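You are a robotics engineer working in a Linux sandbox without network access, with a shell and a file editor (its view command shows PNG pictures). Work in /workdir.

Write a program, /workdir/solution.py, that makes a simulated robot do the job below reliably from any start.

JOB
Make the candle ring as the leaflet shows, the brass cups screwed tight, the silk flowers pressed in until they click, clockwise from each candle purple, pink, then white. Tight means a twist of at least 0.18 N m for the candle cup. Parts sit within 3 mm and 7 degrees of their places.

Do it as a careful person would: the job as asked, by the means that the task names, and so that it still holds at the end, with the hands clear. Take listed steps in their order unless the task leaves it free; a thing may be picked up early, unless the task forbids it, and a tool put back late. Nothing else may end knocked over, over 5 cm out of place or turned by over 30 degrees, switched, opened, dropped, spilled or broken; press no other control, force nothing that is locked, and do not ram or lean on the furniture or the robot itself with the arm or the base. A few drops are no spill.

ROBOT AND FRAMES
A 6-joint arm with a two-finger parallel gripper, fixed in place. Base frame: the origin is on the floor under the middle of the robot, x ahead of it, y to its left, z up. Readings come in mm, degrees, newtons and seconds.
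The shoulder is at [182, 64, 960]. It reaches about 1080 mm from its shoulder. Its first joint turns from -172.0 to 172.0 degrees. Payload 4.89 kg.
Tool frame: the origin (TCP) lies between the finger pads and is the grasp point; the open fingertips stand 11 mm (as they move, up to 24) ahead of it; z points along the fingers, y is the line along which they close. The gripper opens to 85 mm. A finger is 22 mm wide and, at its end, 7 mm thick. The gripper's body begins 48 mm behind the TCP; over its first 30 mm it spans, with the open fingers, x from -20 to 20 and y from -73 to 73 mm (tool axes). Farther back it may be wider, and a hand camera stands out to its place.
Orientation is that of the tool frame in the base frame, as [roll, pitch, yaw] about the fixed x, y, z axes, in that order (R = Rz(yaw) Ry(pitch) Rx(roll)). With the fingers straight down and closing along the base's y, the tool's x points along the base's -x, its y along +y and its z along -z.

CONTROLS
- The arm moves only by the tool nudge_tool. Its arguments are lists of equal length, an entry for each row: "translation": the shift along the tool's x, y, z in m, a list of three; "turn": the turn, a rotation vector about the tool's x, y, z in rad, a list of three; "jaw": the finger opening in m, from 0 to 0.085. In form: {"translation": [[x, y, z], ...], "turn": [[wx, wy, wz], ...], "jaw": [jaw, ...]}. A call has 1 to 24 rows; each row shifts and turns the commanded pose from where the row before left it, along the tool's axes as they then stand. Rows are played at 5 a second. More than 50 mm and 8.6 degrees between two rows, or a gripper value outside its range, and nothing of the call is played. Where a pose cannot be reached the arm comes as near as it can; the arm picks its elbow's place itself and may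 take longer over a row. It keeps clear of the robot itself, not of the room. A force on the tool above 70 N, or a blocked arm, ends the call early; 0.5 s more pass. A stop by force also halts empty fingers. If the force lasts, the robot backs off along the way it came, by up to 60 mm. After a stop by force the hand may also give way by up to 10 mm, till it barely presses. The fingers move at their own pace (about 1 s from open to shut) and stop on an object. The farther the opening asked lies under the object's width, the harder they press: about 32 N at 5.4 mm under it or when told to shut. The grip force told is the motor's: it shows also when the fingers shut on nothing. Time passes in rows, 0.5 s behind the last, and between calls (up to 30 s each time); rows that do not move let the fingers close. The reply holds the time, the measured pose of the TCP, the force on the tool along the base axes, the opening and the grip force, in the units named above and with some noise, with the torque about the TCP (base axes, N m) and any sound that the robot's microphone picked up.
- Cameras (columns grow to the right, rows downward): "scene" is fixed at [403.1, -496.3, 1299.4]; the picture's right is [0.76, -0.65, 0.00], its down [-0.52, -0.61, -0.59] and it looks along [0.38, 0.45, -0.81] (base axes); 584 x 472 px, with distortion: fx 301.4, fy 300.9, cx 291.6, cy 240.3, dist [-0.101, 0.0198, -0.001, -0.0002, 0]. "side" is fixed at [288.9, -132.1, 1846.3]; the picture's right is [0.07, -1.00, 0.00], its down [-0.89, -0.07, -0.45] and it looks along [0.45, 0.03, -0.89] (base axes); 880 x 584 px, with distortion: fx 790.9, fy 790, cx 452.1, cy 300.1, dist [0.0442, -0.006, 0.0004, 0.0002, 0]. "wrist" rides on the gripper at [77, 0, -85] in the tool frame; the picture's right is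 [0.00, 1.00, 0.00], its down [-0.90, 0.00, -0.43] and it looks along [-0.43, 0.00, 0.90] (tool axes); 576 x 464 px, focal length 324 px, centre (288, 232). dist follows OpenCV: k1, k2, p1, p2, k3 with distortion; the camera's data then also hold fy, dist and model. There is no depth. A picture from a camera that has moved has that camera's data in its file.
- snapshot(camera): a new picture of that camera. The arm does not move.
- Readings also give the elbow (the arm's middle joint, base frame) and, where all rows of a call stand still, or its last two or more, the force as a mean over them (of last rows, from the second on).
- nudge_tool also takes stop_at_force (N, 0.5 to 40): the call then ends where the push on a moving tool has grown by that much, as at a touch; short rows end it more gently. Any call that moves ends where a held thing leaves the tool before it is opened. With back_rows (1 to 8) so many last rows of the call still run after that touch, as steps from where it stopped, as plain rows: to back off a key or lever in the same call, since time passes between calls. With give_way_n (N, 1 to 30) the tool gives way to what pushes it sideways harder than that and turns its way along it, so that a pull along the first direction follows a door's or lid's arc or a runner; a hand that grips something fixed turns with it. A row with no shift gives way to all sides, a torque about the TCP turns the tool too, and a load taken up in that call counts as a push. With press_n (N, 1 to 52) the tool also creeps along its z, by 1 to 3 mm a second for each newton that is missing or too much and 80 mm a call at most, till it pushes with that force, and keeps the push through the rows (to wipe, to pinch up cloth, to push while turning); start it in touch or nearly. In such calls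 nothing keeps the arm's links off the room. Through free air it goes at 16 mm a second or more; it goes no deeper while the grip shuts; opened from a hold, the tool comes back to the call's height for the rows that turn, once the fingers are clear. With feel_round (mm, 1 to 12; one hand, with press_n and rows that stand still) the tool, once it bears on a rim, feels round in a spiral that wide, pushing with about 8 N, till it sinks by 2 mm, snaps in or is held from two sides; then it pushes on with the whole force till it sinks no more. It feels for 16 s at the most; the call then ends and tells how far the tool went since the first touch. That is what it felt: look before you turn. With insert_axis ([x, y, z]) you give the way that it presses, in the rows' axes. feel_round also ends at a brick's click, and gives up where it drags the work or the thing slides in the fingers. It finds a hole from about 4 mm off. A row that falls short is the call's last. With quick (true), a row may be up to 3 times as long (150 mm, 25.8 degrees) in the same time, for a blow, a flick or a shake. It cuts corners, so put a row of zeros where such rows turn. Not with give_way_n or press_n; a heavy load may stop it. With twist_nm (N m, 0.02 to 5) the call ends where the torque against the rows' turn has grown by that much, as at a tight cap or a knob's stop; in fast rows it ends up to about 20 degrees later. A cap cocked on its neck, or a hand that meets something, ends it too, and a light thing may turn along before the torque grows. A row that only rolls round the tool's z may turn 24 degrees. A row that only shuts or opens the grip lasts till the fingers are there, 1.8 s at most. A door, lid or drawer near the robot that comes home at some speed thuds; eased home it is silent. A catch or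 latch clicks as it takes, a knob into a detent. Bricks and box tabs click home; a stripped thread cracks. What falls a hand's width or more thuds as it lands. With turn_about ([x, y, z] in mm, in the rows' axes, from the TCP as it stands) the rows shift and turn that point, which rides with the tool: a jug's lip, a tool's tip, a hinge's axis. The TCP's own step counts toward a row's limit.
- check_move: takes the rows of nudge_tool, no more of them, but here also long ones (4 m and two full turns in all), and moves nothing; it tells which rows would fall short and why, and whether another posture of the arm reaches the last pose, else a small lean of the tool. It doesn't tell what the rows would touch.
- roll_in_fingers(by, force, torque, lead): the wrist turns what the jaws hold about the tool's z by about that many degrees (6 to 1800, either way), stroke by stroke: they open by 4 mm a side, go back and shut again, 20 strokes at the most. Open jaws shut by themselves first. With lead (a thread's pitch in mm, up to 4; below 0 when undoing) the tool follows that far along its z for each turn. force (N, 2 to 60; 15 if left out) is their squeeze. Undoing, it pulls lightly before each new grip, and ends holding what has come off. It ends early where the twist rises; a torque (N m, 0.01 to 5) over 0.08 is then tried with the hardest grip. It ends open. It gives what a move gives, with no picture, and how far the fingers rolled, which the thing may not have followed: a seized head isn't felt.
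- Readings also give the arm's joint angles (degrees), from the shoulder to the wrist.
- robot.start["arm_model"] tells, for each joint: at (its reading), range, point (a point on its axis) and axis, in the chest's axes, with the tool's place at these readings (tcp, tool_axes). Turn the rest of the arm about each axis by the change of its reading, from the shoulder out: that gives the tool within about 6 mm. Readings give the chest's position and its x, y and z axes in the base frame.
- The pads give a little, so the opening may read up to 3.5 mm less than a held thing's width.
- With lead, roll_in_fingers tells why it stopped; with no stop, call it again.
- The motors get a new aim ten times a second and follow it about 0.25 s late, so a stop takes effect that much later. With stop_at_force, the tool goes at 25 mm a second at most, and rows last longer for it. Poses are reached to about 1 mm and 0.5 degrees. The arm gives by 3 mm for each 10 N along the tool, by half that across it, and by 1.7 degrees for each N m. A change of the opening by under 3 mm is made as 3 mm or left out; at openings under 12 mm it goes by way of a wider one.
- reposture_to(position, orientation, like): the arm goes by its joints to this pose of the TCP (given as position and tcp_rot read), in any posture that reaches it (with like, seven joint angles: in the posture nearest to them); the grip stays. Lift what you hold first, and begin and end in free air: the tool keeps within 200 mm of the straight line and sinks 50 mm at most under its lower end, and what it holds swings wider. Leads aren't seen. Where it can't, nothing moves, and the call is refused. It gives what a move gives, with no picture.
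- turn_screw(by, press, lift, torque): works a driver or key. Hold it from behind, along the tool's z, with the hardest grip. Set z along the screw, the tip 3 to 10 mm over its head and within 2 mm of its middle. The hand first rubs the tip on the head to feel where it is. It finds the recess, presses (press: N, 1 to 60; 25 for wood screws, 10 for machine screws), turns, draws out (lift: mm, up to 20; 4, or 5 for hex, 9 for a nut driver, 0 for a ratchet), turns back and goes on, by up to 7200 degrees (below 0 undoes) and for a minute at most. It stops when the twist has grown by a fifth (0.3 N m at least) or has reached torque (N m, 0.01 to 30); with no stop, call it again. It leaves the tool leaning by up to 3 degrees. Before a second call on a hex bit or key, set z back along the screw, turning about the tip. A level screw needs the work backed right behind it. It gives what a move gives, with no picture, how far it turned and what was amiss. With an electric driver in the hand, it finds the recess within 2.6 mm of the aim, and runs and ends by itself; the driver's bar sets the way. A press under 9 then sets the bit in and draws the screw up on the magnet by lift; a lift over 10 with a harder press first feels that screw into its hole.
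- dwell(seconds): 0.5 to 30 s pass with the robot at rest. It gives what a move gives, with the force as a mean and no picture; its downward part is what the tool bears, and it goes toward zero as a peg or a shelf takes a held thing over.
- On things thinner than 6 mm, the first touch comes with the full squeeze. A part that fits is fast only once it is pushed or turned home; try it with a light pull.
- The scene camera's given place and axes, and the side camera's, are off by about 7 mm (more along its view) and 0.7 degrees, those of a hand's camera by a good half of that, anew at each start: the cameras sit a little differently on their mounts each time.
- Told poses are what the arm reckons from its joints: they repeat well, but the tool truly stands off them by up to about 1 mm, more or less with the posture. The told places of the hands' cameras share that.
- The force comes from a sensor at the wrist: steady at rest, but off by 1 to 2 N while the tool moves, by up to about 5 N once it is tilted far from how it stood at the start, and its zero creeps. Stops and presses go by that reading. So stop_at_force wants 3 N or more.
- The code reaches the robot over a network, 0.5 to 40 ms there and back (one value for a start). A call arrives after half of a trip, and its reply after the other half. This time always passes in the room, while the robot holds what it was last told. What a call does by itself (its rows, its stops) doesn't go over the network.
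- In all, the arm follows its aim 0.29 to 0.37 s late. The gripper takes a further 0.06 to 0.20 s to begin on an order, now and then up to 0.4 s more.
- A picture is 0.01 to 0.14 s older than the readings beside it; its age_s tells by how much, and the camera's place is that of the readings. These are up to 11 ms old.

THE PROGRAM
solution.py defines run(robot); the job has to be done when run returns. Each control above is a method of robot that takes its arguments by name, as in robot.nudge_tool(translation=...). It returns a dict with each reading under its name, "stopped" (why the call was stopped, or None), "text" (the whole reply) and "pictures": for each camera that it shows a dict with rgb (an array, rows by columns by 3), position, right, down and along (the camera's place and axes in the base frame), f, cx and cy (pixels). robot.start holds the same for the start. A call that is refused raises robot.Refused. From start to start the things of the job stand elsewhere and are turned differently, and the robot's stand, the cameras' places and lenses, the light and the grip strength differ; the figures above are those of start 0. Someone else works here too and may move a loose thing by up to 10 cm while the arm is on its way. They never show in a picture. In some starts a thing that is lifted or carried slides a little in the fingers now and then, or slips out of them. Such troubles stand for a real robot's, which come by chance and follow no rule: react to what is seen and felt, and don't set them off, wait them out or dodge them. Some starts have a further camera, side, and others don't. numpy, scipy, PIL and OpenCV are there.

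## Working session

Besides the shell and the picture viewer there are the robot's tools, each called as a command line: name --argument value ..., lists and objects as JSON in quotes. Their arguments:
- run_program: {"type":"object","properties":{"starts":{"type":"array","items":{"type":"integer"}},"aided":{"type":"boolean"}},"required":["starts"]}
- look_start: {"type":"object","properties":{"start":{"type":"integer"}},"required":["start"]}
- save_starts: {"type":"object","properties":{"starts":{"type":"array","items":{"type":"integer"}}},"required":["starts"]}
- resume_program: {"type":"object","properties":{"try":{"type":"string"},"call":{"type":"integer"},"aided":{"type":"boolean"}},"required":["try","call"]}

Start 0 reads:
clock: 0.0
position: [375.8, -315.0, 1007.4]
tcp_rot: [180.0, 0.0, 180.0]
ft_force: [0.0, 0.0, 0.0]
moment: [0.0, 0.0, 0.0]
width: 85.2
grip_force: 0.2
joint angles: [-62.4, -5.9, 0.0, 115.8, 109.9, 90.0, -62.4]
elbow: [46.0, 42.0, 1383.1]
chest position: [-0.1, -0.0, 960.1]
chest axes: [[1.0, 0.0, 0.0], [0.0, 1.0, 0.0], [0.0, 0.0, 1.0]]
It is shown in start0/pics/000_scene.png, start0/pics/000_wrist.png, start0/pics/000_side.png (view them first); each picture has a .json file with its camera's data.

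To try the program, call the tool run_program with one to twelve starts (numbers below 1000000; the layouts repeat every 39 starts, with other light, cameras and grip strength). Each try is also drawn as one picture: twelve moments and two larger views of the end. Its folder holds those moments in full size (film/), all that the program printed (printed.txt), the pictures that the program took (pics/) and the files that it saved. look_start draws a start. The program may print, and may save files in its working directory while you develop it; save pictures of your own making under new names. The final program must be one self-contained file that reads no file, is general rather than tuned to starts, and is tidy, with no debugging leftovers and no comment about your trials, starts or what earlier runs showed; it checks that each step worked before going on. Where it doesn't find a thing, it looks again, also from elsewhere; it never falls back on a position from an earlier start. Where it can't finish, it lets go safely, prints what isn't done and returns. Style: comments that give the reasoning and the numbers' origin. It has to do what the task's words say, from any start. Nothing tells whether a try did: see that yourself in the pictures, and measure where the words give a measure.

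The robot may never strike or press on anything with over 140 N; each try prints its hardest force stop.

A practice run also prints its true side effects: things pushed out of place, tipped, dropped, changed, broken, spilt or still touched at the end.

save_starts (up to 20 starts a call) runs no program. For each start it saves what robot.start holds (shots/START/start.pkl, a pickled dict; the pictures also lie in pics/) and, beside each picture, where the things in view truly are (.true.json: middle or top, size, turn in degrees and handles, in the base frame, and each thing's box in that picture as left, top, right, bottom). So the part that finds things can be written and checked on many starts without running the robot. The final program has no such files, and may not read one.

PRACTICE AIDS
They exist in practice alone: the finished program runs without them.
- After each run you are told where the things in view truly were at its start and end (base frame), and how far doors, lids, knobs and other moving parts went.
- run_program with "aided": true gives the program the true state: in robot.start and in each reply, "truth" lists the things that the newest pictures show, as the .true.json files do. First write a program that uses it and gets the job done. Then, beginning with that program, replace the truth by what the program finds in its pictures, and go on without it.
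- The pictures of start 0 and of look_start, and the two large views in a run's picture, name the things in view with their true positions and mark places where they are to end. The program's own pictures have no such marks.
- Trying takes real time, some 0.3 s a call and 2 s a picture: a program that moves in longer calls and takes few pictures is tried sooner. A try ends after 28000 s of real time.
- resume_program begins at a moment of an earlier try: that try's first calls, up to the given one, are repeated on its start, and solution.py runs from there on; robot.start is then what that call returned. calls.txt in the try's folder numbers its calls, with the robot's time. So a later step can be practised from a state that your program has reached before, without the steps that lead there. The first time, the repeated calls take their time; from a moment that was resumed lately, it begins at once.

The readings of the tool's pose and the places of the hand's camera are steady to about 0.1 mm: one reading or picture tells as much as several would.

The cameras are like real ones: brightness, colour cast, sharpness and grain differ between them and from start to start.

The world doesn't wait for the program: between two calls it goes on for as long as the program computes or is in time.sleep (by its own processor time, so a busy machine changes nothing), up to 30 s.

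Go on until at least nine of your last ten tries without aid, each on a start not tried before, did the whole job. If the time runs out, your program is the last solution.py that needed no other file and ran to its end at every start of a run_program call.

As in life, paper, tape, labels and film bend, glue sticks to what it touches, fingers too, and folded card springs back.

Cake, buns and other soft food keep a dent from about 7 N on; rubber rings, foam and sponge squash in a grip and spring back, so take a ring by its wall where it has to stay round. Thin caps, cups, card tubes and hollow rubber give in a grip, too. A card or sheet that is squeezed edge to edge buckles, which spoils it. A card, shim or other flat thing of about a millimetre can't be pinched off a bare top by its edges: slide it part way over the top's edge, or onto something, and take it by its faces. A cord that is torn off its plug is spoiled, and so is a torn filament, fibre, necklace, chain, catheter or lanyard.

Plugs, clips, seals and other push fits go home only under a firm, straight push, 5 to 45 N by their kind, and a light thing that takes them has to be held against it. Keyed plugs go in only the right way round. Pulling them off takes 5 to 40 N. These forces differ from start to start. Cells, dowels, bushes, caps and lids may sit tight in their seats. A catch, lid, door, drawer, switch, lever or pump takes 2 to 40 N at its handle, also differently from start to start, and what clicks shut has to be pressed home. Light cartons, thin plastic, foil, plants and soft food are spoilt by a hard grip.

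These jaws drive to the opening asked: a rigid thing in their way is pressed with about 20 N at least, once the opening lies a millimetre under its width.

```bash
cd /workdir; ls -laR . | head -50; cat start0/pics/*.json
```

```text
.:
total 16
drwxr-xr-x  4 agent agent 4096 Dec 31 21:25 .
drwxr-xr-x 22 root  root  4096 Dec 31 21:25 ..
drwxr-xr-x  2 agent agent 4096 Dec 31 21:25 pics
drwxr-xr-x  3 agent agent 4096 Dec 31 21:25 start0

./pics:
total 8
drwxr-xr-x 2 agent agent 4096 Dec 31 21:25 .
drwxr-xr-x 4 agent agent 4096 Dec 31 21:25 ..

./start0:
total 12
drwxr-xr-x 3 agent agent 4096 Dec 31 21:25 .
drwxr-xr-x 4 agent agent 4096 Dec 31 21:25 ..
drwxr-xr-x 2 agent agent 4096 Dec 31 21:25 pics

./start0/pics:
total 1336
drwxr-xr-x 2 agent agent   4096 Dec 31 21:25 .
drwxr-xr-x 3 agent agent   4096 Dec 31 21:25 ..
-rw-r--r-- 1 agent agent    273 Jan  1  1970 000_scene.json
-rw-r--r-- 1 agent agent 359503 Jan  1  1970 000_scene.png
-rw-r--r-- 1 agent agent    274 Jan  1  1970 000_side.json
-rw-r--r-- 1 agent agent 640697 Jan  1  1970 000_side.png
-rw-r--r-- 1 agent agent    195 Jan  1  1970 000_wrist.json
-rw-r--r-- 1 agent agent 343230 Jan  1  1970 000_wrist.png
{"position": [403.1, -496.3, 1299.4], "right": [0.7606, -0.6493, 0.0], "down": [-0.5233, -0.613, -0.5919], "along": [0.3843, 0.4502, -0.806], "f": 301.4, "cx": 291.6, "cy": 240.3, "fy": 300.9, "dist": [-0.101, 0.0198, -0.001, -0.0002, 0], "model": "radial", "age_s": 0.102}{"position": [288.9, -132.1, 1846.3], "right": [0.0747, -0.9972, 0.0], "down": [-0.8907, -0.0667, -0.4497], "along": [0.4484, 0.0336, -0.8932], "f": 790.9, "cx": 452.1, "cy": 300.1, "fy": 790.0, "dist": [0.0442, -0.006, 0.0004, 0.0002, 0], "model": "radial", "age_s": 0.089}{"position": [298.3, -315.1, 1092.1], "right": [0.0014, 1.0, -0.001],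 "down": [0.9025, -0.0009, 0.4307], "along": [0.4307, -0.0015, -0.9025], "f": 324.5, "cx": 288.0, "cy": 232.0, "age_s": 0.091}
```

View /workdir/start0/pics/000_scene.png

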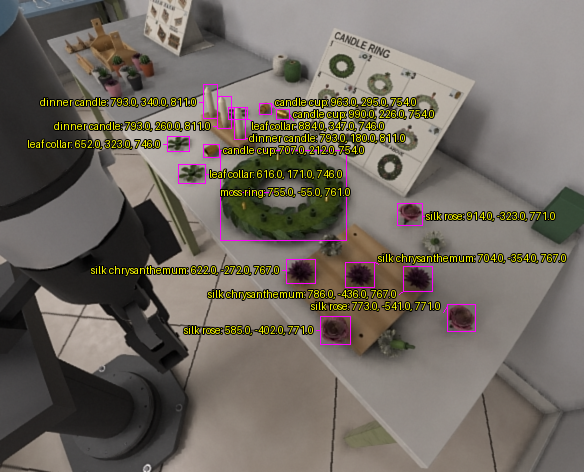

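View /workdir/start0/pics/000_wrist.png

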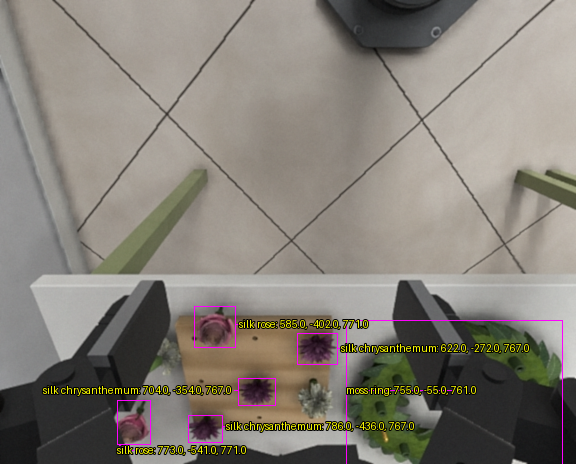

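View /workdir/start0/pics/000_side.png

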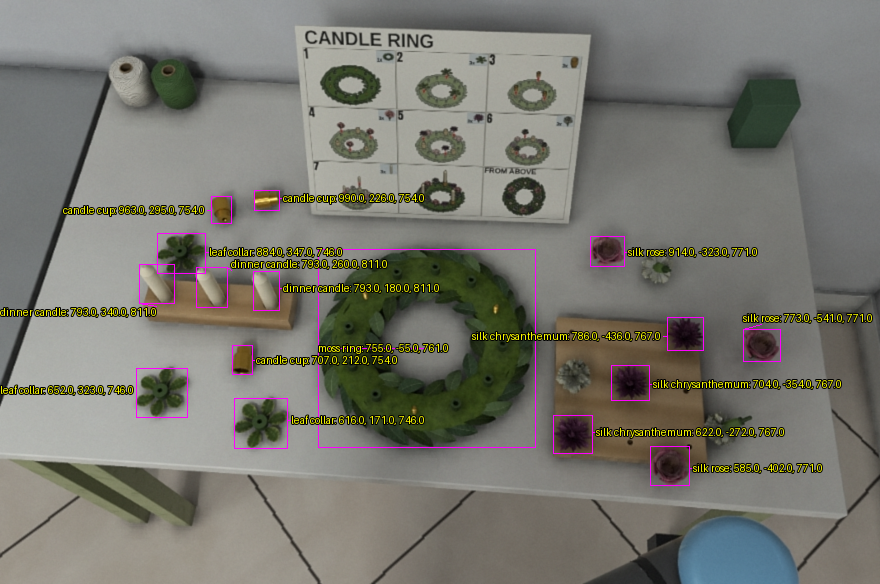

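save_starts --starts '[0,1,2,3,4,5,6,7,8,9,10,11,12,13,14,15,16,17,18,19]'

```text
shots/0: start.pkl, pics/000_scene.true.json, pics/000_wrist.true.json, pics/000_side.true.json
shots/1: start.pkl, pics/000_scene.true.json, pics/000_wrist.true.json, pics/000_side.true.json
shots/2: start.pkl, pics/000_scene.true.json, pics/000_wrist.true.json, pics/000_side.true.json
shots/3: start.pkl, pics/000_scene.true.json, pics/000_wrist.true.json, pics/000_side.true.json
shots/4: start.pkl, pics/000_scene.true.json, pics/000_wrist.true.json, pics/000_side.true.json
shots/5: start.pkl, pics/000_scene.true.json, pics/000_wrist.true.json, pics/000_side.true.json
shots/6: start.pkl, pics/000_scene.true.json, pics/000_wrist.true.json, pics/000_side.true.json
shots/7: start.pkl, pics/000_scene.true.json, pics/000_wrist.true.json, pics/000_side.true.json
shots/8: start.pkl, pics/000_scene.true.json, pics/000_wrist.true.json, pics/000_side.true.json
shots/9: start.pkl, pics/000_scene.true.json, pics/000_wrist.true.json, pics/000_side.true.json
shots/10: start.pkl, pics/000_scene.true.json, pics/000_wrist.true.json, pics/000_side.true.json
shots/11: start.pkl, pics/000_scene.true.json, pics/000_wrist.true.json, pics/000_side.true.json
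shots/12: start.pkl, pics/000_scene.true.json, pics/000_wrist.true.json, pics/000_side.true.json
shots/13: start.pkl, pics/000_scene.true.json, pics/000_wrist.true.json, pics/000_side.true.json
shots/14: start.pkl, pics/000_scene.true.json, pics/000_wrist.true.json, pics/000_side.true.json
shots/15: start.pkl, pics/000_scene.true.json, pics/000_wrist.true.json, pics/000_side.true.json
shots/16: start.pkl, pics/000_scene.true.json, pics/000_wrist.true.json, pics/000_side.true.json
shots/17: start.pkl, pics/000_scene.true.json, pics/000_wrist.true.json, pics/000_side.true.json
shots/18: start.pkl, pics/000_scene.true.json, pics/000_wrist.true.json, pics/000_side.true.json
shots/19: start.pkl, pics/000_scene.true.json, pics/000_wrist.true.json, pics/000_side.true.json
```

```bash
cd /workdir; nproc; free -g; python3 -c "import numpy, scipy, cv2, PIL, sys; print(sys.version, numpy.__version__, scipy.__version__, cv2.__version__)"; pip list 2>/dev/null | head -50
```

```text
2
               total        used        free      shared  buff/cache   available
Mem:               3           0           3           0           0           3
Swap:              0           0           0
3.13.15 (main, Aug  5 2026, 12:25:43) [GCC 15.3.0] 2.3.5 1.16.1 4.12.0
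```

save_starts --starts '[20,21,22,23,24,25,26,27,28,29,30,31,32,33,34,35,36,37,38,39]'

```text
shots/20: start.pkl, pics/000_scene.true.json, pics/000_wrist.true.json, pics/000_side.true.json
shots/21: start.pkl, pics/000_scene.true.json, pics/000_wrist.true.json, pics/000_side.true.json
shots/22: start.pkl, pics/000_scene.true.json, pics/000_wrist.true.json, pics/000_side.true.json
shots/23: start.pkl, pics/000_scene.true.json, pics/000_wrist.true.json, pics/000_side.true.json
shots/24: start.pkl, pics/000_scene.true.json, pics/000_wrist.true.json, pics/000_side.true.json
shots/25: start.pkl, pics/000_scene.true.json, pics/000_wrist.true.json, pics/000_side.true.json
shots/26: start.pkl, pics/000_scene.true.json, pics/000_wrist.true.json, pics/000_side.true.json
shots/27: start.pkl, pics/000_scene.true.json, pics/000_wrist.true.json, pics/000_side.true.json
shots/28: start.pkl, pics/000_scene.true.json, pics/000_wrist.true.json, pics/000_side.true.json
shots/29: start.pkl, pics/000_scene.true.json, pics/000_wrist.true.json, pics/000_side.true.json
shots/30: start.pkl, pics/000_scene.true.json, pics/000_wrist.true.json, pics/000_side.true.json
shots/31: start.pkl, pics/000_scene.true.json, pics/000_wrist.true.json, pics/000_side.true.json
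shots/32: start.pkl, pics/000_scene.true.json, pics/000_wrist.true.json, pics/000_side.true.json
shots/33: start.pkl, pics/000_scene.true.json, pics/000_wrist.true.json, pics/000_side.true.json
shots/34: start.pkl, pics/000_scene.true.json, pics/000_wrist.true.json, pics/000_side.true.json
shots/35: start.pkl, pics/000_scene.true.json, pics/000_wrist.true.json, pics/000_side.true.json
shots/36: start.pkl, pics/000_scene.true.json, pics/000_wrist.true.json, pics/000_side.true.json
shots/37: start.pkl, pics/000_scene.true.json, pics/000_wrist.true.json, pics/000_side.true.json
shots/38: start.pkl, pics/000_scene.true.json, pics/000_wrist.true.json, pics/000_side.true.json
shots/39: start.pkl, pics/000_scene.true.json, pics/000_wrist.true.json, pics/000_side.true.json
```

```bash
cd /workdir; ls -R shots/0; cat shots/0/pics/000_side.true.json; echo; python3 -c "
import pickle
d=pickle.load(open('shots/0/start.pkl','rb'))
for k,v in d.items():
    if k=='pictures':
        for c,p in v.items():
            print(c,{a:(b.shape if hasattr(b,'shape') else b) for a,b in p.items()})
    else: print(k,repr(v))
"; python3 -c "import torch" ; python3 -c "import sklearn"; python3 -c "import matplotlib"; which gcc g++ cc
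```

```text
shots/0:
pics
start.pkl

shots/0/pics:
000_scene.json
000_scene.png
000_scene.true.json
000_side.json
000_side.png
000_side.true.json
000_wrist.json
000_wrist.png
000_wrist.true.json
{"time_s": 0.0, "things": [{"name": "moss ring", "centre": [755.0, -55.0, 761.0], "size": [324.0, 323.0, 42.0], "yaw": 87.0, "tilt": 0, "foot_top_z": [740.0, 782.0], "box": [318, 249, 535, 447]}, {"name": "leaf collar", "centre": [616.0, 171.0, 746.0], "size": [76.0, 68.0, 12.0], "yaw": 169.0, "tilt": 0, "foot_top_z": [740.0, 752.0], "box": [234, 398, 287, 448]}, {"name": "dinner candle", "centre": [793.0, 340.0, 811.0], "size": [21.0, 21.0, 127.0], "yaw": -90.0, "tilt": 0, "foot_top_z": [748.0, 875.0], "box": [139, 264, 174, 303]}, {"name": "leaf collar", "centre": [884.0, 347.0, 746.0], "size": [76.0, 68.0, 12.0], "yaw": -77.0, "tilt": 0, "foot_top_z": [740.0, 752.0], "box": [157, 233, 205, 273]}, {"name": "dinner candle", "centre": [793.0, 260.0, 811.0], "size": [21.0, 21.0, 127.0], "yaw": -90.0, "tilt": 0, "foot_top_z": [748.0, 875.0], "box": [196, 267, 227, 307]}, {"name": "leaf collar", "centre": [652.0, 323.0, 746.0], "size": [76.0, 68.0, 12.0], "yaw": 60.0, "tilt": 0, "foot_top_z": [740.0, 752.0], "box": [136, 368, 187, 417]}, {"name": "dinner candle", "centre": [793.0, 180.0, 811.0], "size": [21.0, 21.0, 127.0], "yaw": -90.0, "tilt": 0, "foot_top_z": [748.0, 875.0], "box": [253, 271, 279, 310]}, {"name": "candle cup", "centre": [990.0, 226.0, 754.0], "size": [28.0, 28.0, 36.0], "yaw": -76.0, "tilt": 90, "foot_top_z": [740.0, 768.0], "box": [254, 190, 279, 210]}, {"name": "candle cup", "centre": [963.0, 295.0, 754.0], "size": [28.0, 28.0, 36.0], "yaw": -157.0, "tilt": 90, "foot_top_z": [740.0, 768.0], "box": [211, 196, 231, 223]}, {"name": "candle cup", "centre": [707.0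, 212.0, 754.0], "size": [28.0, 28.0, 36.0], "yaw": 4.0, "tilt": 90, "foot_top_z": [740.0, 768.0], "box": [232, 345, 252, 374]}, {"name": "silk chrysanthemum", "centre": [622.0, -272.0, 767.0], "size": [53.0, 53.0, 42.0], "yaw": -90.0, "tilt": 0, "foot_top_z": [746.0, 788.0], "box": [553, 415, 592, 453]}, {"name": "silk chrysanthemum", "centre": [704.0, -354.0, 767.0], "size": [53.0, 53.0, 42.0], "yaw": -90.0, "tilt": 0, "foot_top_z": [746.0, 788.0], "box": [611, 365, 649, 400]}, {"name": "silk chrysanthemum", "centre": [786.0, -436.0, 767.0], "size": [53.0, 53.0, 42.0], "yaw": -90.0, "tilt": 0, "foot_top_z": [746.0, 788.0], "box": [667, 317, 703, 350]}, {"name": "silk rose", "centre": [585.0, -402.0, 771.0], "size": [52.0, 54.0, 62.0], "yaw": -72.0, "tilt": 0, "foot_top_z": [740.0, 802.0], "box": [650, 446, 689, 485]}, {"name": "silk rose", "centre": [773.0, -541.0, 771.0], "size": [52.0, 54.0, 62.0], "yaw": -58.0, "tilt": 0, "foot_top_z": [740.0, 802.0], "box": [743, 329, 780, 361]}, {"name": "silk rose", "centre": [914.0, -323.0, 771.0], "size": [52.0, 54.0, 62.0], "yaw": 151.0, "tilt": 0, "foot_top_z": [740.0, 802.0], "box": [590, 236, 624, 266]}]}
stopped None
text 'clock: 0.0\nposition: [375.8, -315.0, 1007.4]\ntcp_rot: [180.0, 0.0, 180.0]\nft_force: [0.0, 0.0, 0.0]\nmoment: [0.0, 0.0, 0.0]\nwidth: 85.2\ngrip_force: 0.2\njoint angles: [-62.4, -5.9, 0.0, 115.8, 109.9, 90.0, -62.4]\nelbow: [46.0, 42.0, 1383.1]\nchest position: [-0.1, -0.0, 960.1]\nchest axes: [[1.0, 0.0, 0.0], [0.0, 1.0, 0.0], [0.0, 0.0, 1.0]]'
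clock 0.0
position [375.8, -315.0, 1007.4]
tcp_rot [180.0, 0.0, 180.0]
ft_force [0.0, 0.0, 0.0]
moment [0.0, 0.0, 0.0]
width 85.2
grip_force 0.2
joint angles [-62.4, -5.9, 0.0, 115.8, 109.9, 90.0, -62.4]
elbow [46.0, 42.0, 1383.1]
chest position [-0.1, -0.0, 960.1]
chest axes [[1.0, 0.0, 0.0], [0.0, 1.0, 0.0], [0.0, 0.0, 1.0]]
scene {'position': (3,), 'right': (3,), 'down': (3,), 'along': (3,), 'f': 301.4, 'cx': 291.6, 'cy': 240.3, 'fy': 300.9, 'dist': (5,), 'model': 'radial', 'age_s': 0.102, 'rgb': (472, 584, 3)}
wrist {'position': (3,), 'right': (3,), 'down': (3,), 'along': (3,), 'f': 324.5, 'cx': 288.0, 'cy': 232.0, 'age_s': 0.091, 'rgb': (464, 576, 3)}
side {'position': (3,), 'right': (3,), 'down': (3,), 'along': (3,), 'f': 790.9, 'cx': 452.1, 'cy': 300.1, 'fy': 790.0, 'dist': (5,), 'model': 'radial', 'age_s': 0.089, 'rgb': (584, 880, 3)}
arm_model {'at': [-62.42, -5.87, 0.0, 115.75, 109.93, 89.99, -62.38], 'range': [[-170.0, 170.0], [-95.0, 112.0], [0.0, 0.0], [2.0, 164.0], [-66.0, 273.0], [-170.0, 170.0], [-175.0, 175.0]], 'point': [[60.0, 0.0, 0.0], [182.3, 63.9, 0.0], [182.3, 63.9, 0.0], [46.1, 41.7, 422.8], [216.7, -285.0, 289.4], [329.3, -226.2, 289.4], [375.7, -314.9, 189.5]], 'axis': [[0.0, 0.0, 1.0], [0.8864, 0.4629, 0.0], [0.0, 0.0, 0.0], [0.8864, 0.4629, 0.0], [-0.8864, -0.4629, 0.0], [-0.4629, 0.8864, -0.0007], [0.0005, -0.0006, -1.0]], 'slides': [False, False, False, False, False, False, False], 'tcp': [375.7, -315.0, 47.4], 'tool_axes': [[-1.0, 0.0007, -0.0005], [0.0007, 1.0, -0.0006], [0.0005, -0.0006, -1.0]]}Traceback (most recent call last):
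  File "<string>", line 1, in <module>
    import torch
ModuleNotFoundError: No module named 'torch'
Traceback (most recent call last):
  File "<string>", line 1, in <module>
    import sklearn
ModuleNotFoundError: No module named 'sklearn'
Traceback (most recent call last):
  File "<string>", line 1, in <module>
    import matplotlib
ModuleNotFoundError: No module named 'matplotlib'
which: no gcc in (/usr/local/sbin:/usr/local/bin:/usr/sbin:/usr/bin:/sbin:/bin)
which: no g++ in (/usr/local/sbin:/usr/local/bin:/usr/sbin:/usr/bin:/sbin:/bin)
which: no cc in (/usr/local/sbin:/usr/local/bin:/usr/sbin:/usr/bin:/sbin:/bin)
```

```bash
cd /workdir; mkdir -p tools v; cat > tools/montage.py <<'EOF'
import sys, pickle, numpy as np, cv2
def load(s): return pickle.load(open(f'/workdir/shots/{s}/start.pkl','rb'))
if __name__=='__main__':
    for s in range(40):
        d=load(s)
        print(s, d['position'], d['tcp_rot'], d['chest position'], d['arm_model']['point'][1], {c:(p['rgb'].shape[:2], np.round(p['position']).tolist(), p['f']) for c,p in d['pictures'].items()})
EOF
python3 tools/montage.py
python3 - <<'EOF'
import pickle,cv2,numpy as np
d=pickle.load(open('/workdir/shots/0/start.pkl','rb'))
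im=d['pictures']['side']['rgb'][:,:,::-1]
cv2.imwrite('/workdir/v/a.png',cv2.resize(im[15:235,285:605],None,fx=4,fy=4,interpolation=cv2.INTER_CUBIC))
cv2.imwrite('/workdir/v/b.png',cv2.resize(im[170:500,120:800],None,fx=2.3,fy=2.3,interpolation=cv2.INTER_CUBIC))
EOF
```

```text
0 [375.8, -315.0, 1007.4] [180.0, 0.0, 180.0] [-0.1, -0.0, 960.1] [182.3, 63.9, 0.0] {'scene': ((472, 584), [403.0, -496.0, 1299.0], 301.4), 'wrist': ((464, 576), [298.0, -315.0, 1092.0], 324.5), 'side': ((584, 880), [289.0, -132.0, 1846.0], 790.9)}
1 [492.3, -248.0, 1035.4] [-180.0, 0.0, 180.0] [-0.1, -0.1, 960.0] [158.3, 96.8, 0.0] {'scene': ((472, 584), [402.0, 495.0, 1479.0], 289.1), 'wrist': ((464, 576), [416.0, -248.0, 1120.0], 324.5), 'side': ((584, 880), [533.0, 131.0, 1883.0], 534.2)}
2 [553.8, 85.6, 1011.4] [180.0, 0.1, 179.9] [0.2, 0.0, 960.2] [73.6, 137.3, 0.0] {'scene': ((472, 584), [224.0, -646.0, 1478.0], 323.9), 'wrist': ((464, 576), [476.0, 86.0, 1096.0], 324.5), 'side': ((584, 880), [721.0, 394.0, 2223.0], 570.3)}
3 [550.5, 104.5, 1075.4] [-180.0, 0.0, 179.9] [-0.0, 0.1, 959.8] [68.4, 137.7, 0.0] {'scene': ((472, 584), [224.0, -646.0, 1479.0], 272.4), 'wrist': ((464, 576), [473.0, 104.0, 1160.0], 324.5), 'side': ((584, 880), [388.0, 130.0, 1917.0], 559.7)}
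4 [546.8, 124.2, 1061.2] [-180.0, 0.0, -180.0] [-0.0, -0.1, 960.0] [62.8, 138.0, 0.0] {'scene': ((472, 584), [224.0, -646.0, 1478.0], 260.8), 'wrist': ((464, 576), [469.0, 124.0, 1146.0], 324.5), 'side': ((584, 880), [497.0, 176.0, 1901.0], 406.6)}
5 [542.4, 75.5, 1070.7] [179.9, 0.1, -179.9] [-0.0, -0.0, 959.9] [77.0, 137.0, 0.0] {'scene': ((472, 584), [404.0, -499.0, 1311.0], 227.6), 'wrist': ((464, 576), [466.0, 76.0, 1155.0], 324.5), 'side': ((584, 880), [683.0, 137.0, 1938.0], 485.6)}
6 [400.8, -318.6, 1021.7] [-180.0, 0.0, 179.9] [-0.0, -0.0, 960.2] [179.2, 69.5, 0.0] {'scene': ((472, 584), [402.0, 495.0, 1471.0], 338.0), 'wrist': ((464, 576), [324.0, -319.0, 1106.0], 324.5), 'side': ((584, 880), [424.0, 195.0, 1854.0], 543.5)}
7 [414.3, 276.3, 1061.0] [179.9, 0.1, 179.8] [-0.0, -0.1, 960.1] [11.5, 129.2, 0.0] {'scene': ((472, 584), [402.0, -644.0, 1479.0], 322.9), 'wrist': ((464, 576), [338.0, 277.0, 1146.0], 324.5), 'side': ((584, 880), [537.0, 156.0, 1869.0], 588.1)}
8 [355.4, -264.4, 1033.7] [-179.9, 0.1, 180.0] [0.0, 0.1, 960.0] [181.4, 65.6, 0.0] {'scene': ((472, 584), [404.0, 645.0, 1320.0], 293.8), 'wrist': ((464, 576), [279.0, -264.0, 1118.0], 324.5), 'side': ((584, 880), [761.0, 4.0, 1911.0], 607.3)}
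9 [409.3, -284.6, 982.7] [-180.0, -0.1, -180.0] [0.1, 0.0, 960.2] [175.0, 76.2, 0.0] {'scene': ((472, 584), [402.0, 496.0, 1318.0], 232.2), 'wrist': ((464, 576), [333.0, -284.0, 1068.0], 324.5), 'side': ((584, 880), [335.0, 104.0, 1896.0], 678.2)}
10 [533.6, -192.3, 1012.7] [180.0, 0.0, -180.0] [0.1, -0.0, 960.0] [143.6, 109.8, 0.0] {'scene': ((472, 584), [56.0, -498.0, 1313.0], 301.4), 'wrist': ((464, 576), [456.0, -193.0, 1098.0], 324.5), 'side': ((584, 880), [873.0, -129.0, 1928.0], 759.8)}
11 [401.3, -326.1, 1056.1] [-180.0, 0.0, -180.0] [-0.2, -0.1, 959.9] [179.7, 68.7, 0.0] {'scene': ((472, 584), [402.0, -497.0, 1470.0], 320.1), 'wrist': ((464, 576), [325.0, -326.0, 1141.0], 324.5), 'side': ((584, 880), [312.0, -223.0, 1881.0], 740.0)}
12 [508.3, -108.4, 1008.8] [-180.0, -0.1, 179.9] [-0.1, 0.1, 960.0] [129.9, 119.0, 0.0] {'scene': ((472, 584), [404.0, 497.0, 1471.0], 302.1), 'wrist': ((464, 576), [431.0, -109.0, 1094.0], 324.5), 'side': ((584, 880), [816.0, 180.0, 1901.0], 598.3)}
13 [563.4, -264.6, 987.3] [-180.0, 0.0, 180.0] [-0.0, 0.1, 960.0] [151.2, 103.6, 0.0] {'scene': ((472, 584), [402.0, 645.0, 1479.0], 301.7), 'wrist': ((464, 576), [487.0, -264.0, 1072.0], 324.5), 'side': ((584, 880), [670.0, -257.0, 1921.0], 516.2)}
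14 [396.0, -201.8, 1082.6] [-179.9, -0.2, 179.9] [0.1, 0.1, 960.0] [167.0, 87.2, 0.0] {'scene': ((472, 584), [404.0, 645.0, 1320.0], 259.0), 'wrist': ((464, 576), [319.0, -202.0, 1168.0], 324.5), 'side': ((584, 880), [395.0, -103.0, 1934.0], 709.3)}
15 [560.4, 0.2, 1041.3] [-180.0, 0.0, -180.0] [0.1, 0.0, 960.0] [96.9, 133.0, 0.0] {'scene': ((472, 584), [404.0, -498.0, 1311.0], 266.7), 'wrist': ((464, 576), [484.0, 1.0, 1126.0], 324.5), 'side': ((584, 880), [328.0, 7.0, 1935.0], 600.3)}
16 [431.0, -108.9, 1052.9] [180.0, 0.0, 179.9] [0.1, 0.0, 960.0] [142.3, 110.7, 0.0] {'scene': ((472, 584), [399.0, 644.0, 1319.0], 260.1), 'wrist': ((464, 576), [354.0, -109.0, 1137.0], 324.5), 'side': ((584, 880), [276.0, -41.0, 2191.0], 790.9)}
17 [555.1, -77.9, 1091.4] [180.0, 0.0, 180.0] [-0.2, 0.0, 959.8] [117.1, 125.6, 0.0] {'scene': ((472, 584), [54.0, -496.0, 1479.0], 273.4), 'wrist': ((464, 576), [479.0, -78.0, 1176.0], 324.5), 'side': ((584, 880), [423.0, -212.0, 1890.0], 565.8)}
18 [399.0, -361.4, 1072.1] [-180.0, 0.0, 179.8] [0.0, -0.0, 960.0] [182.4, 63.7, 0.0] {'scene': ((472, 584), [401.0, 645.0, 1478.0], 297.8), 'wrist': ((464, 576), [322.0, -361.0, 1157.0], 324.5), 'side': ((584, 880), [289.0, -174.0, 1960.0], 736.6)}
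19 [395.0, 183.1, 1023.0] [-180.0, 0.0, 180.0] [-0.1, -0.1, 960.0] [40.5, 136.6, 0.0] {'scene': ((472, 584), [403.0, 496.0, 1471.0], 309.2), 'wrist': ((464, 576), [318.0, 184.0, 1108.0], 324.5), 'side': ((584, 880), [320.0, 148.0, 1839.0], 725.6)}
20 [412.9, 179.6, 1065.7] [-179.8, 0.1, -180.0] [-0.2, -0.0, 960.2] [42.5, 136.9, 0.0] {'scene': ((472, 584), [225.0, -646.0, 1479.0], 332.0), 'wrist': ((464, 576), [337.0, 180.0, 1150.0], 324.5), 'side': ((584, 880), [486.0, 360.0, 1875.0], 470.4)}
21 [400.0, -264.7, 1058.1] [-179.9, 0.0, -180.0] [-0.1, -0.1, 959.9] [174.4, 77.2, 0.0] {'scene': ((472, 584), [404.0, 496.0, 1471.0], 255.5), 'wrist': ((464, 576), [323.0, -265.0, 1143.0], 324.5), 'side': ((584, 880), [402.0, -256.0, 2224.0], 699.3)}
22 [558.1, -5.4, 1052.3] [180.0, 0.0, 180.0] [-0.1, 0.2, 960.1] [98.6, 132.5, 0.0] {'scene': ((472, 584), [224.0, -646.0, 1313.0], 298.6), 'wrist': ((464, 576), [481.0, -5.0, 1137.0], 324.5), 'side': ((584, 880), [273.0, -52.0, 2250.0], 790.9)}
23 [482.0, -325.3, 996.7] [-180.0, 0.0, -180.0] [-0.1, -0.0, 960.0] [169.0, 84.6, 0.0] {'scene': ((472, 584), [404.0, 495.0, 1301.0], 312.0), 'wrist': ((464, 576), [405.0, -325.0, 1082.0], 324.5), 'side': ((584, 880), [608.0, -231.0, 1897.0], 596.4)}
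24 [547.7, 118.6, 987.4] [-180.0, -0.1, 180.0] [0.0, 0.1, 960.1] [64.4, 137.9, 0.0] {'scene': ((472, 584), [405.0, -497.0, 1318.0], 287.8), 'wrist': ((464, 576), [472.0, 118.0, 1072.0], 324.5), 'side': ((584, 880), [393.0, 159.0, 1845.0], 685.0)}
25 [329.7, -445.2, 1088.2] [180.0, 0.0, -180.0] [-0.2, 0.1, 960.0] [192.5, 38.7, 0.0] {'scene': ((472, 584), [401.0, -497.0, 1311.0], 232.1), 'wrist': ((464, 576), [252.0, -445.0, 1173.0], 324.5), 'side': ((584, 880), [349.0, 42.0, 1891.0], 522.1)}
26 [415.8, 186.1, 1085.1] [180.0, 0.1, 180.0] [0.0, 0.1, 960.1] [40.5, 136.6, 0.0] {'scene': ((472, 584), [54.0, -495.0, 1313.0], 264.9), 'wrist': ((464, 576), [339.0, 187.0, 1169.0], 324.5), 'side': ((584, 880), [418.0, 201.0, 1858.0], 601.9)}
27 [371.8, -306.8, 1080.1] [-179.9, 0.1, 179.8] [-0.0, -0.0, 959.9] [182.3, 63.9, 0.0] {'scene': ((472, 584), [402.0, 645.0, 1478.0], 307.4), 'wrist': ((464, 576), [296.0, -307.0, 1165.0], 324.5), 'side': ((584, 880), [446.0, -76.0, 1969.0], 692.3)}
28 [420.1, -480.7, 989.4] [-180.0, 0.0, -180.0] [-0.1, 0.1, 959.9] [186.1, 56.0, 0.0] {'scene': ((472, 584), [404.0, 496.0, 1312.0], 253.7), 'wrist': ((464, 576), [343.0, -482.0, 1074.0], 324.5), 'side': ((584, 880), [330.0, 9.0, 1892.0], 740.3)}
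29 [408.2, -342.0, 987.7] [180.0, 0.0, -180.0] [-0.0, 0.0, 959.9] [180.0, 68.1, 0.0] {'scene': ((472, 584), [402.0, 644.0, 1320.0], 301.6), 'wrist': ((464, 576), [331.0, -341.0, 1072.0], 324.5), 'side': ((584, 880), [284.0, -345.0, 1844.0], 563.4)}
30 [399.0, 187.3, 1088.6] [-179.9, 0.1, 179.9] [-0.1, 0.2, 960.0] [39.0, 136.4, 0.0] {'scene': ((472, 584), [404.0, 498.0, 1478.0], 266.0), 'wrist': ((464, 576), [321.0, 187.0, 1173.0], 324.5), 'side': ((584, 880), [191.0, 125.0, 2182.0], 790.9)}
31 [450.7, -158.8, 1047.6] [180.0, 0.0, -179.9] [-0.1, -0.1, 959.9] [149.9, 104.7, 0.0] {'scene': ((472, 584), [224.0, 496.0, 1312.0], 301.9), 'wrist': ((464, 576), [373.0, -160.0, 1132.0], 324.5), 'side': ((584, 880), [688.0, -62.0, 1993.0], 635.7)}
32 [588.5, 67.8, 1007.2] [180.0, 0.0, -180.0] [0.1, -0.1, 960.1] [77.4, 136.9, 0.0] {'scene': ((472, 584), [54.0, 645.0, 1313.0], 303.3), 'wrist': ((464, 576), [511.0, 67.0, 1090.0], 324.5), 'side': ((584, 880), [649.0, 113.0, 2284.0], 628.3)}
33 [535.1, 166.8, 1066.2] [-180.0, 0.0, 179.9] [-0.0, -0.2, 959.9] [50.5, 137.7, 0.0] {'scene': ((472, 584), [227.0, -494.0, 1310.0], 315.4), 'wrist': ((464, 576), [458.0, 166.0, 1151.0], 324.5), 'side': ((584, 880), [882.0, 87.0, 1882.0], 781.3)}
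34 [579.6, -93.1, 1013.9] [-179.9, 0.1, 180.0] [0.0, 0.0, 960.0] [117.9, 125.2, 0.0] {'scene': ((472, 584), [224.0, -645.0, 1312.0], 256.6), 'wrist': ((464, 576), [502.0, -93.0, 1098.0], 324.5), 'side': ((584, 880), [317.0, -261.0, 2199.0], 790.9)}
35 [613.7, -118.6, 1060.8] [-179.9, 0.0, -180.0] [0.0, 0.0, 960.1] [120.0, 124.3, 0.0] {'scene': ((472, 584), [403.0, 646.0, 1478.0], 299.1), 'wrist': ((464, 576), [537.0, -119.0, 1145.0], 324.5), 'side': ((584, 880), [311.0, -229.0, 2203.0], 790.9)}
36 [536.0, 16.1, 1062.9] [180.0, 0.0, 180.0] [0.1, -0.1, 960.0] [94.4, 133.6, 0.0] {'scene': ((472, 584), [54.0, -496.0, 1319.0], 265.3), 'wrist': ((464, 576), [458.0, 16.0, 1148.0], 324.5), 'side': ((584, 880), [146.0, 29.0, 2190.0], 790.9)}
37 [495.1, -39.9, 1000.5] [-180.0, 0.1, -180.0] [-0.1, 0.1, 960.2] [114.2, 126.9, 0.0] {'scene': ((472, 584), [401.0, -645.0, 1312.0], 278.2), 'wrist': ((464, 576), [419.0, -40.0, 1085.0], 324.5), 'side': ((584, 880), [208.0, 294.0, 2188.0], 714.0)}
38 [487.6, -235.4, 997.4] [-180.0, 0.0, 180.0] [0.0, 0.0, 959.9] [157.1, 98.0, 0.0] {'scene': ((472, 584), [222.0, 496.0, 1471.0], 293.5), 'wrist': ((464, 576), [412.0, -235.0, 1082.0], 324.5), 'side': ((584, 880), [404.0, 313.0, 1854.0], 520.7)}
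39 [446.9, -0.3, 1013.9] [180.0, 0.0, 180.0] [0.2, -0.1, 959.9] [107.9, 129.4, 0.0] {'scene': ((472, 584), [403.0, -496.0, 1300.0], 327.8), 'wrist': ((464, 576), [370.0, 0.0, 1099.0], 324.5), 'side': ((584, 880), [371.0, 35.0, 1842.0], 765.6)}
```

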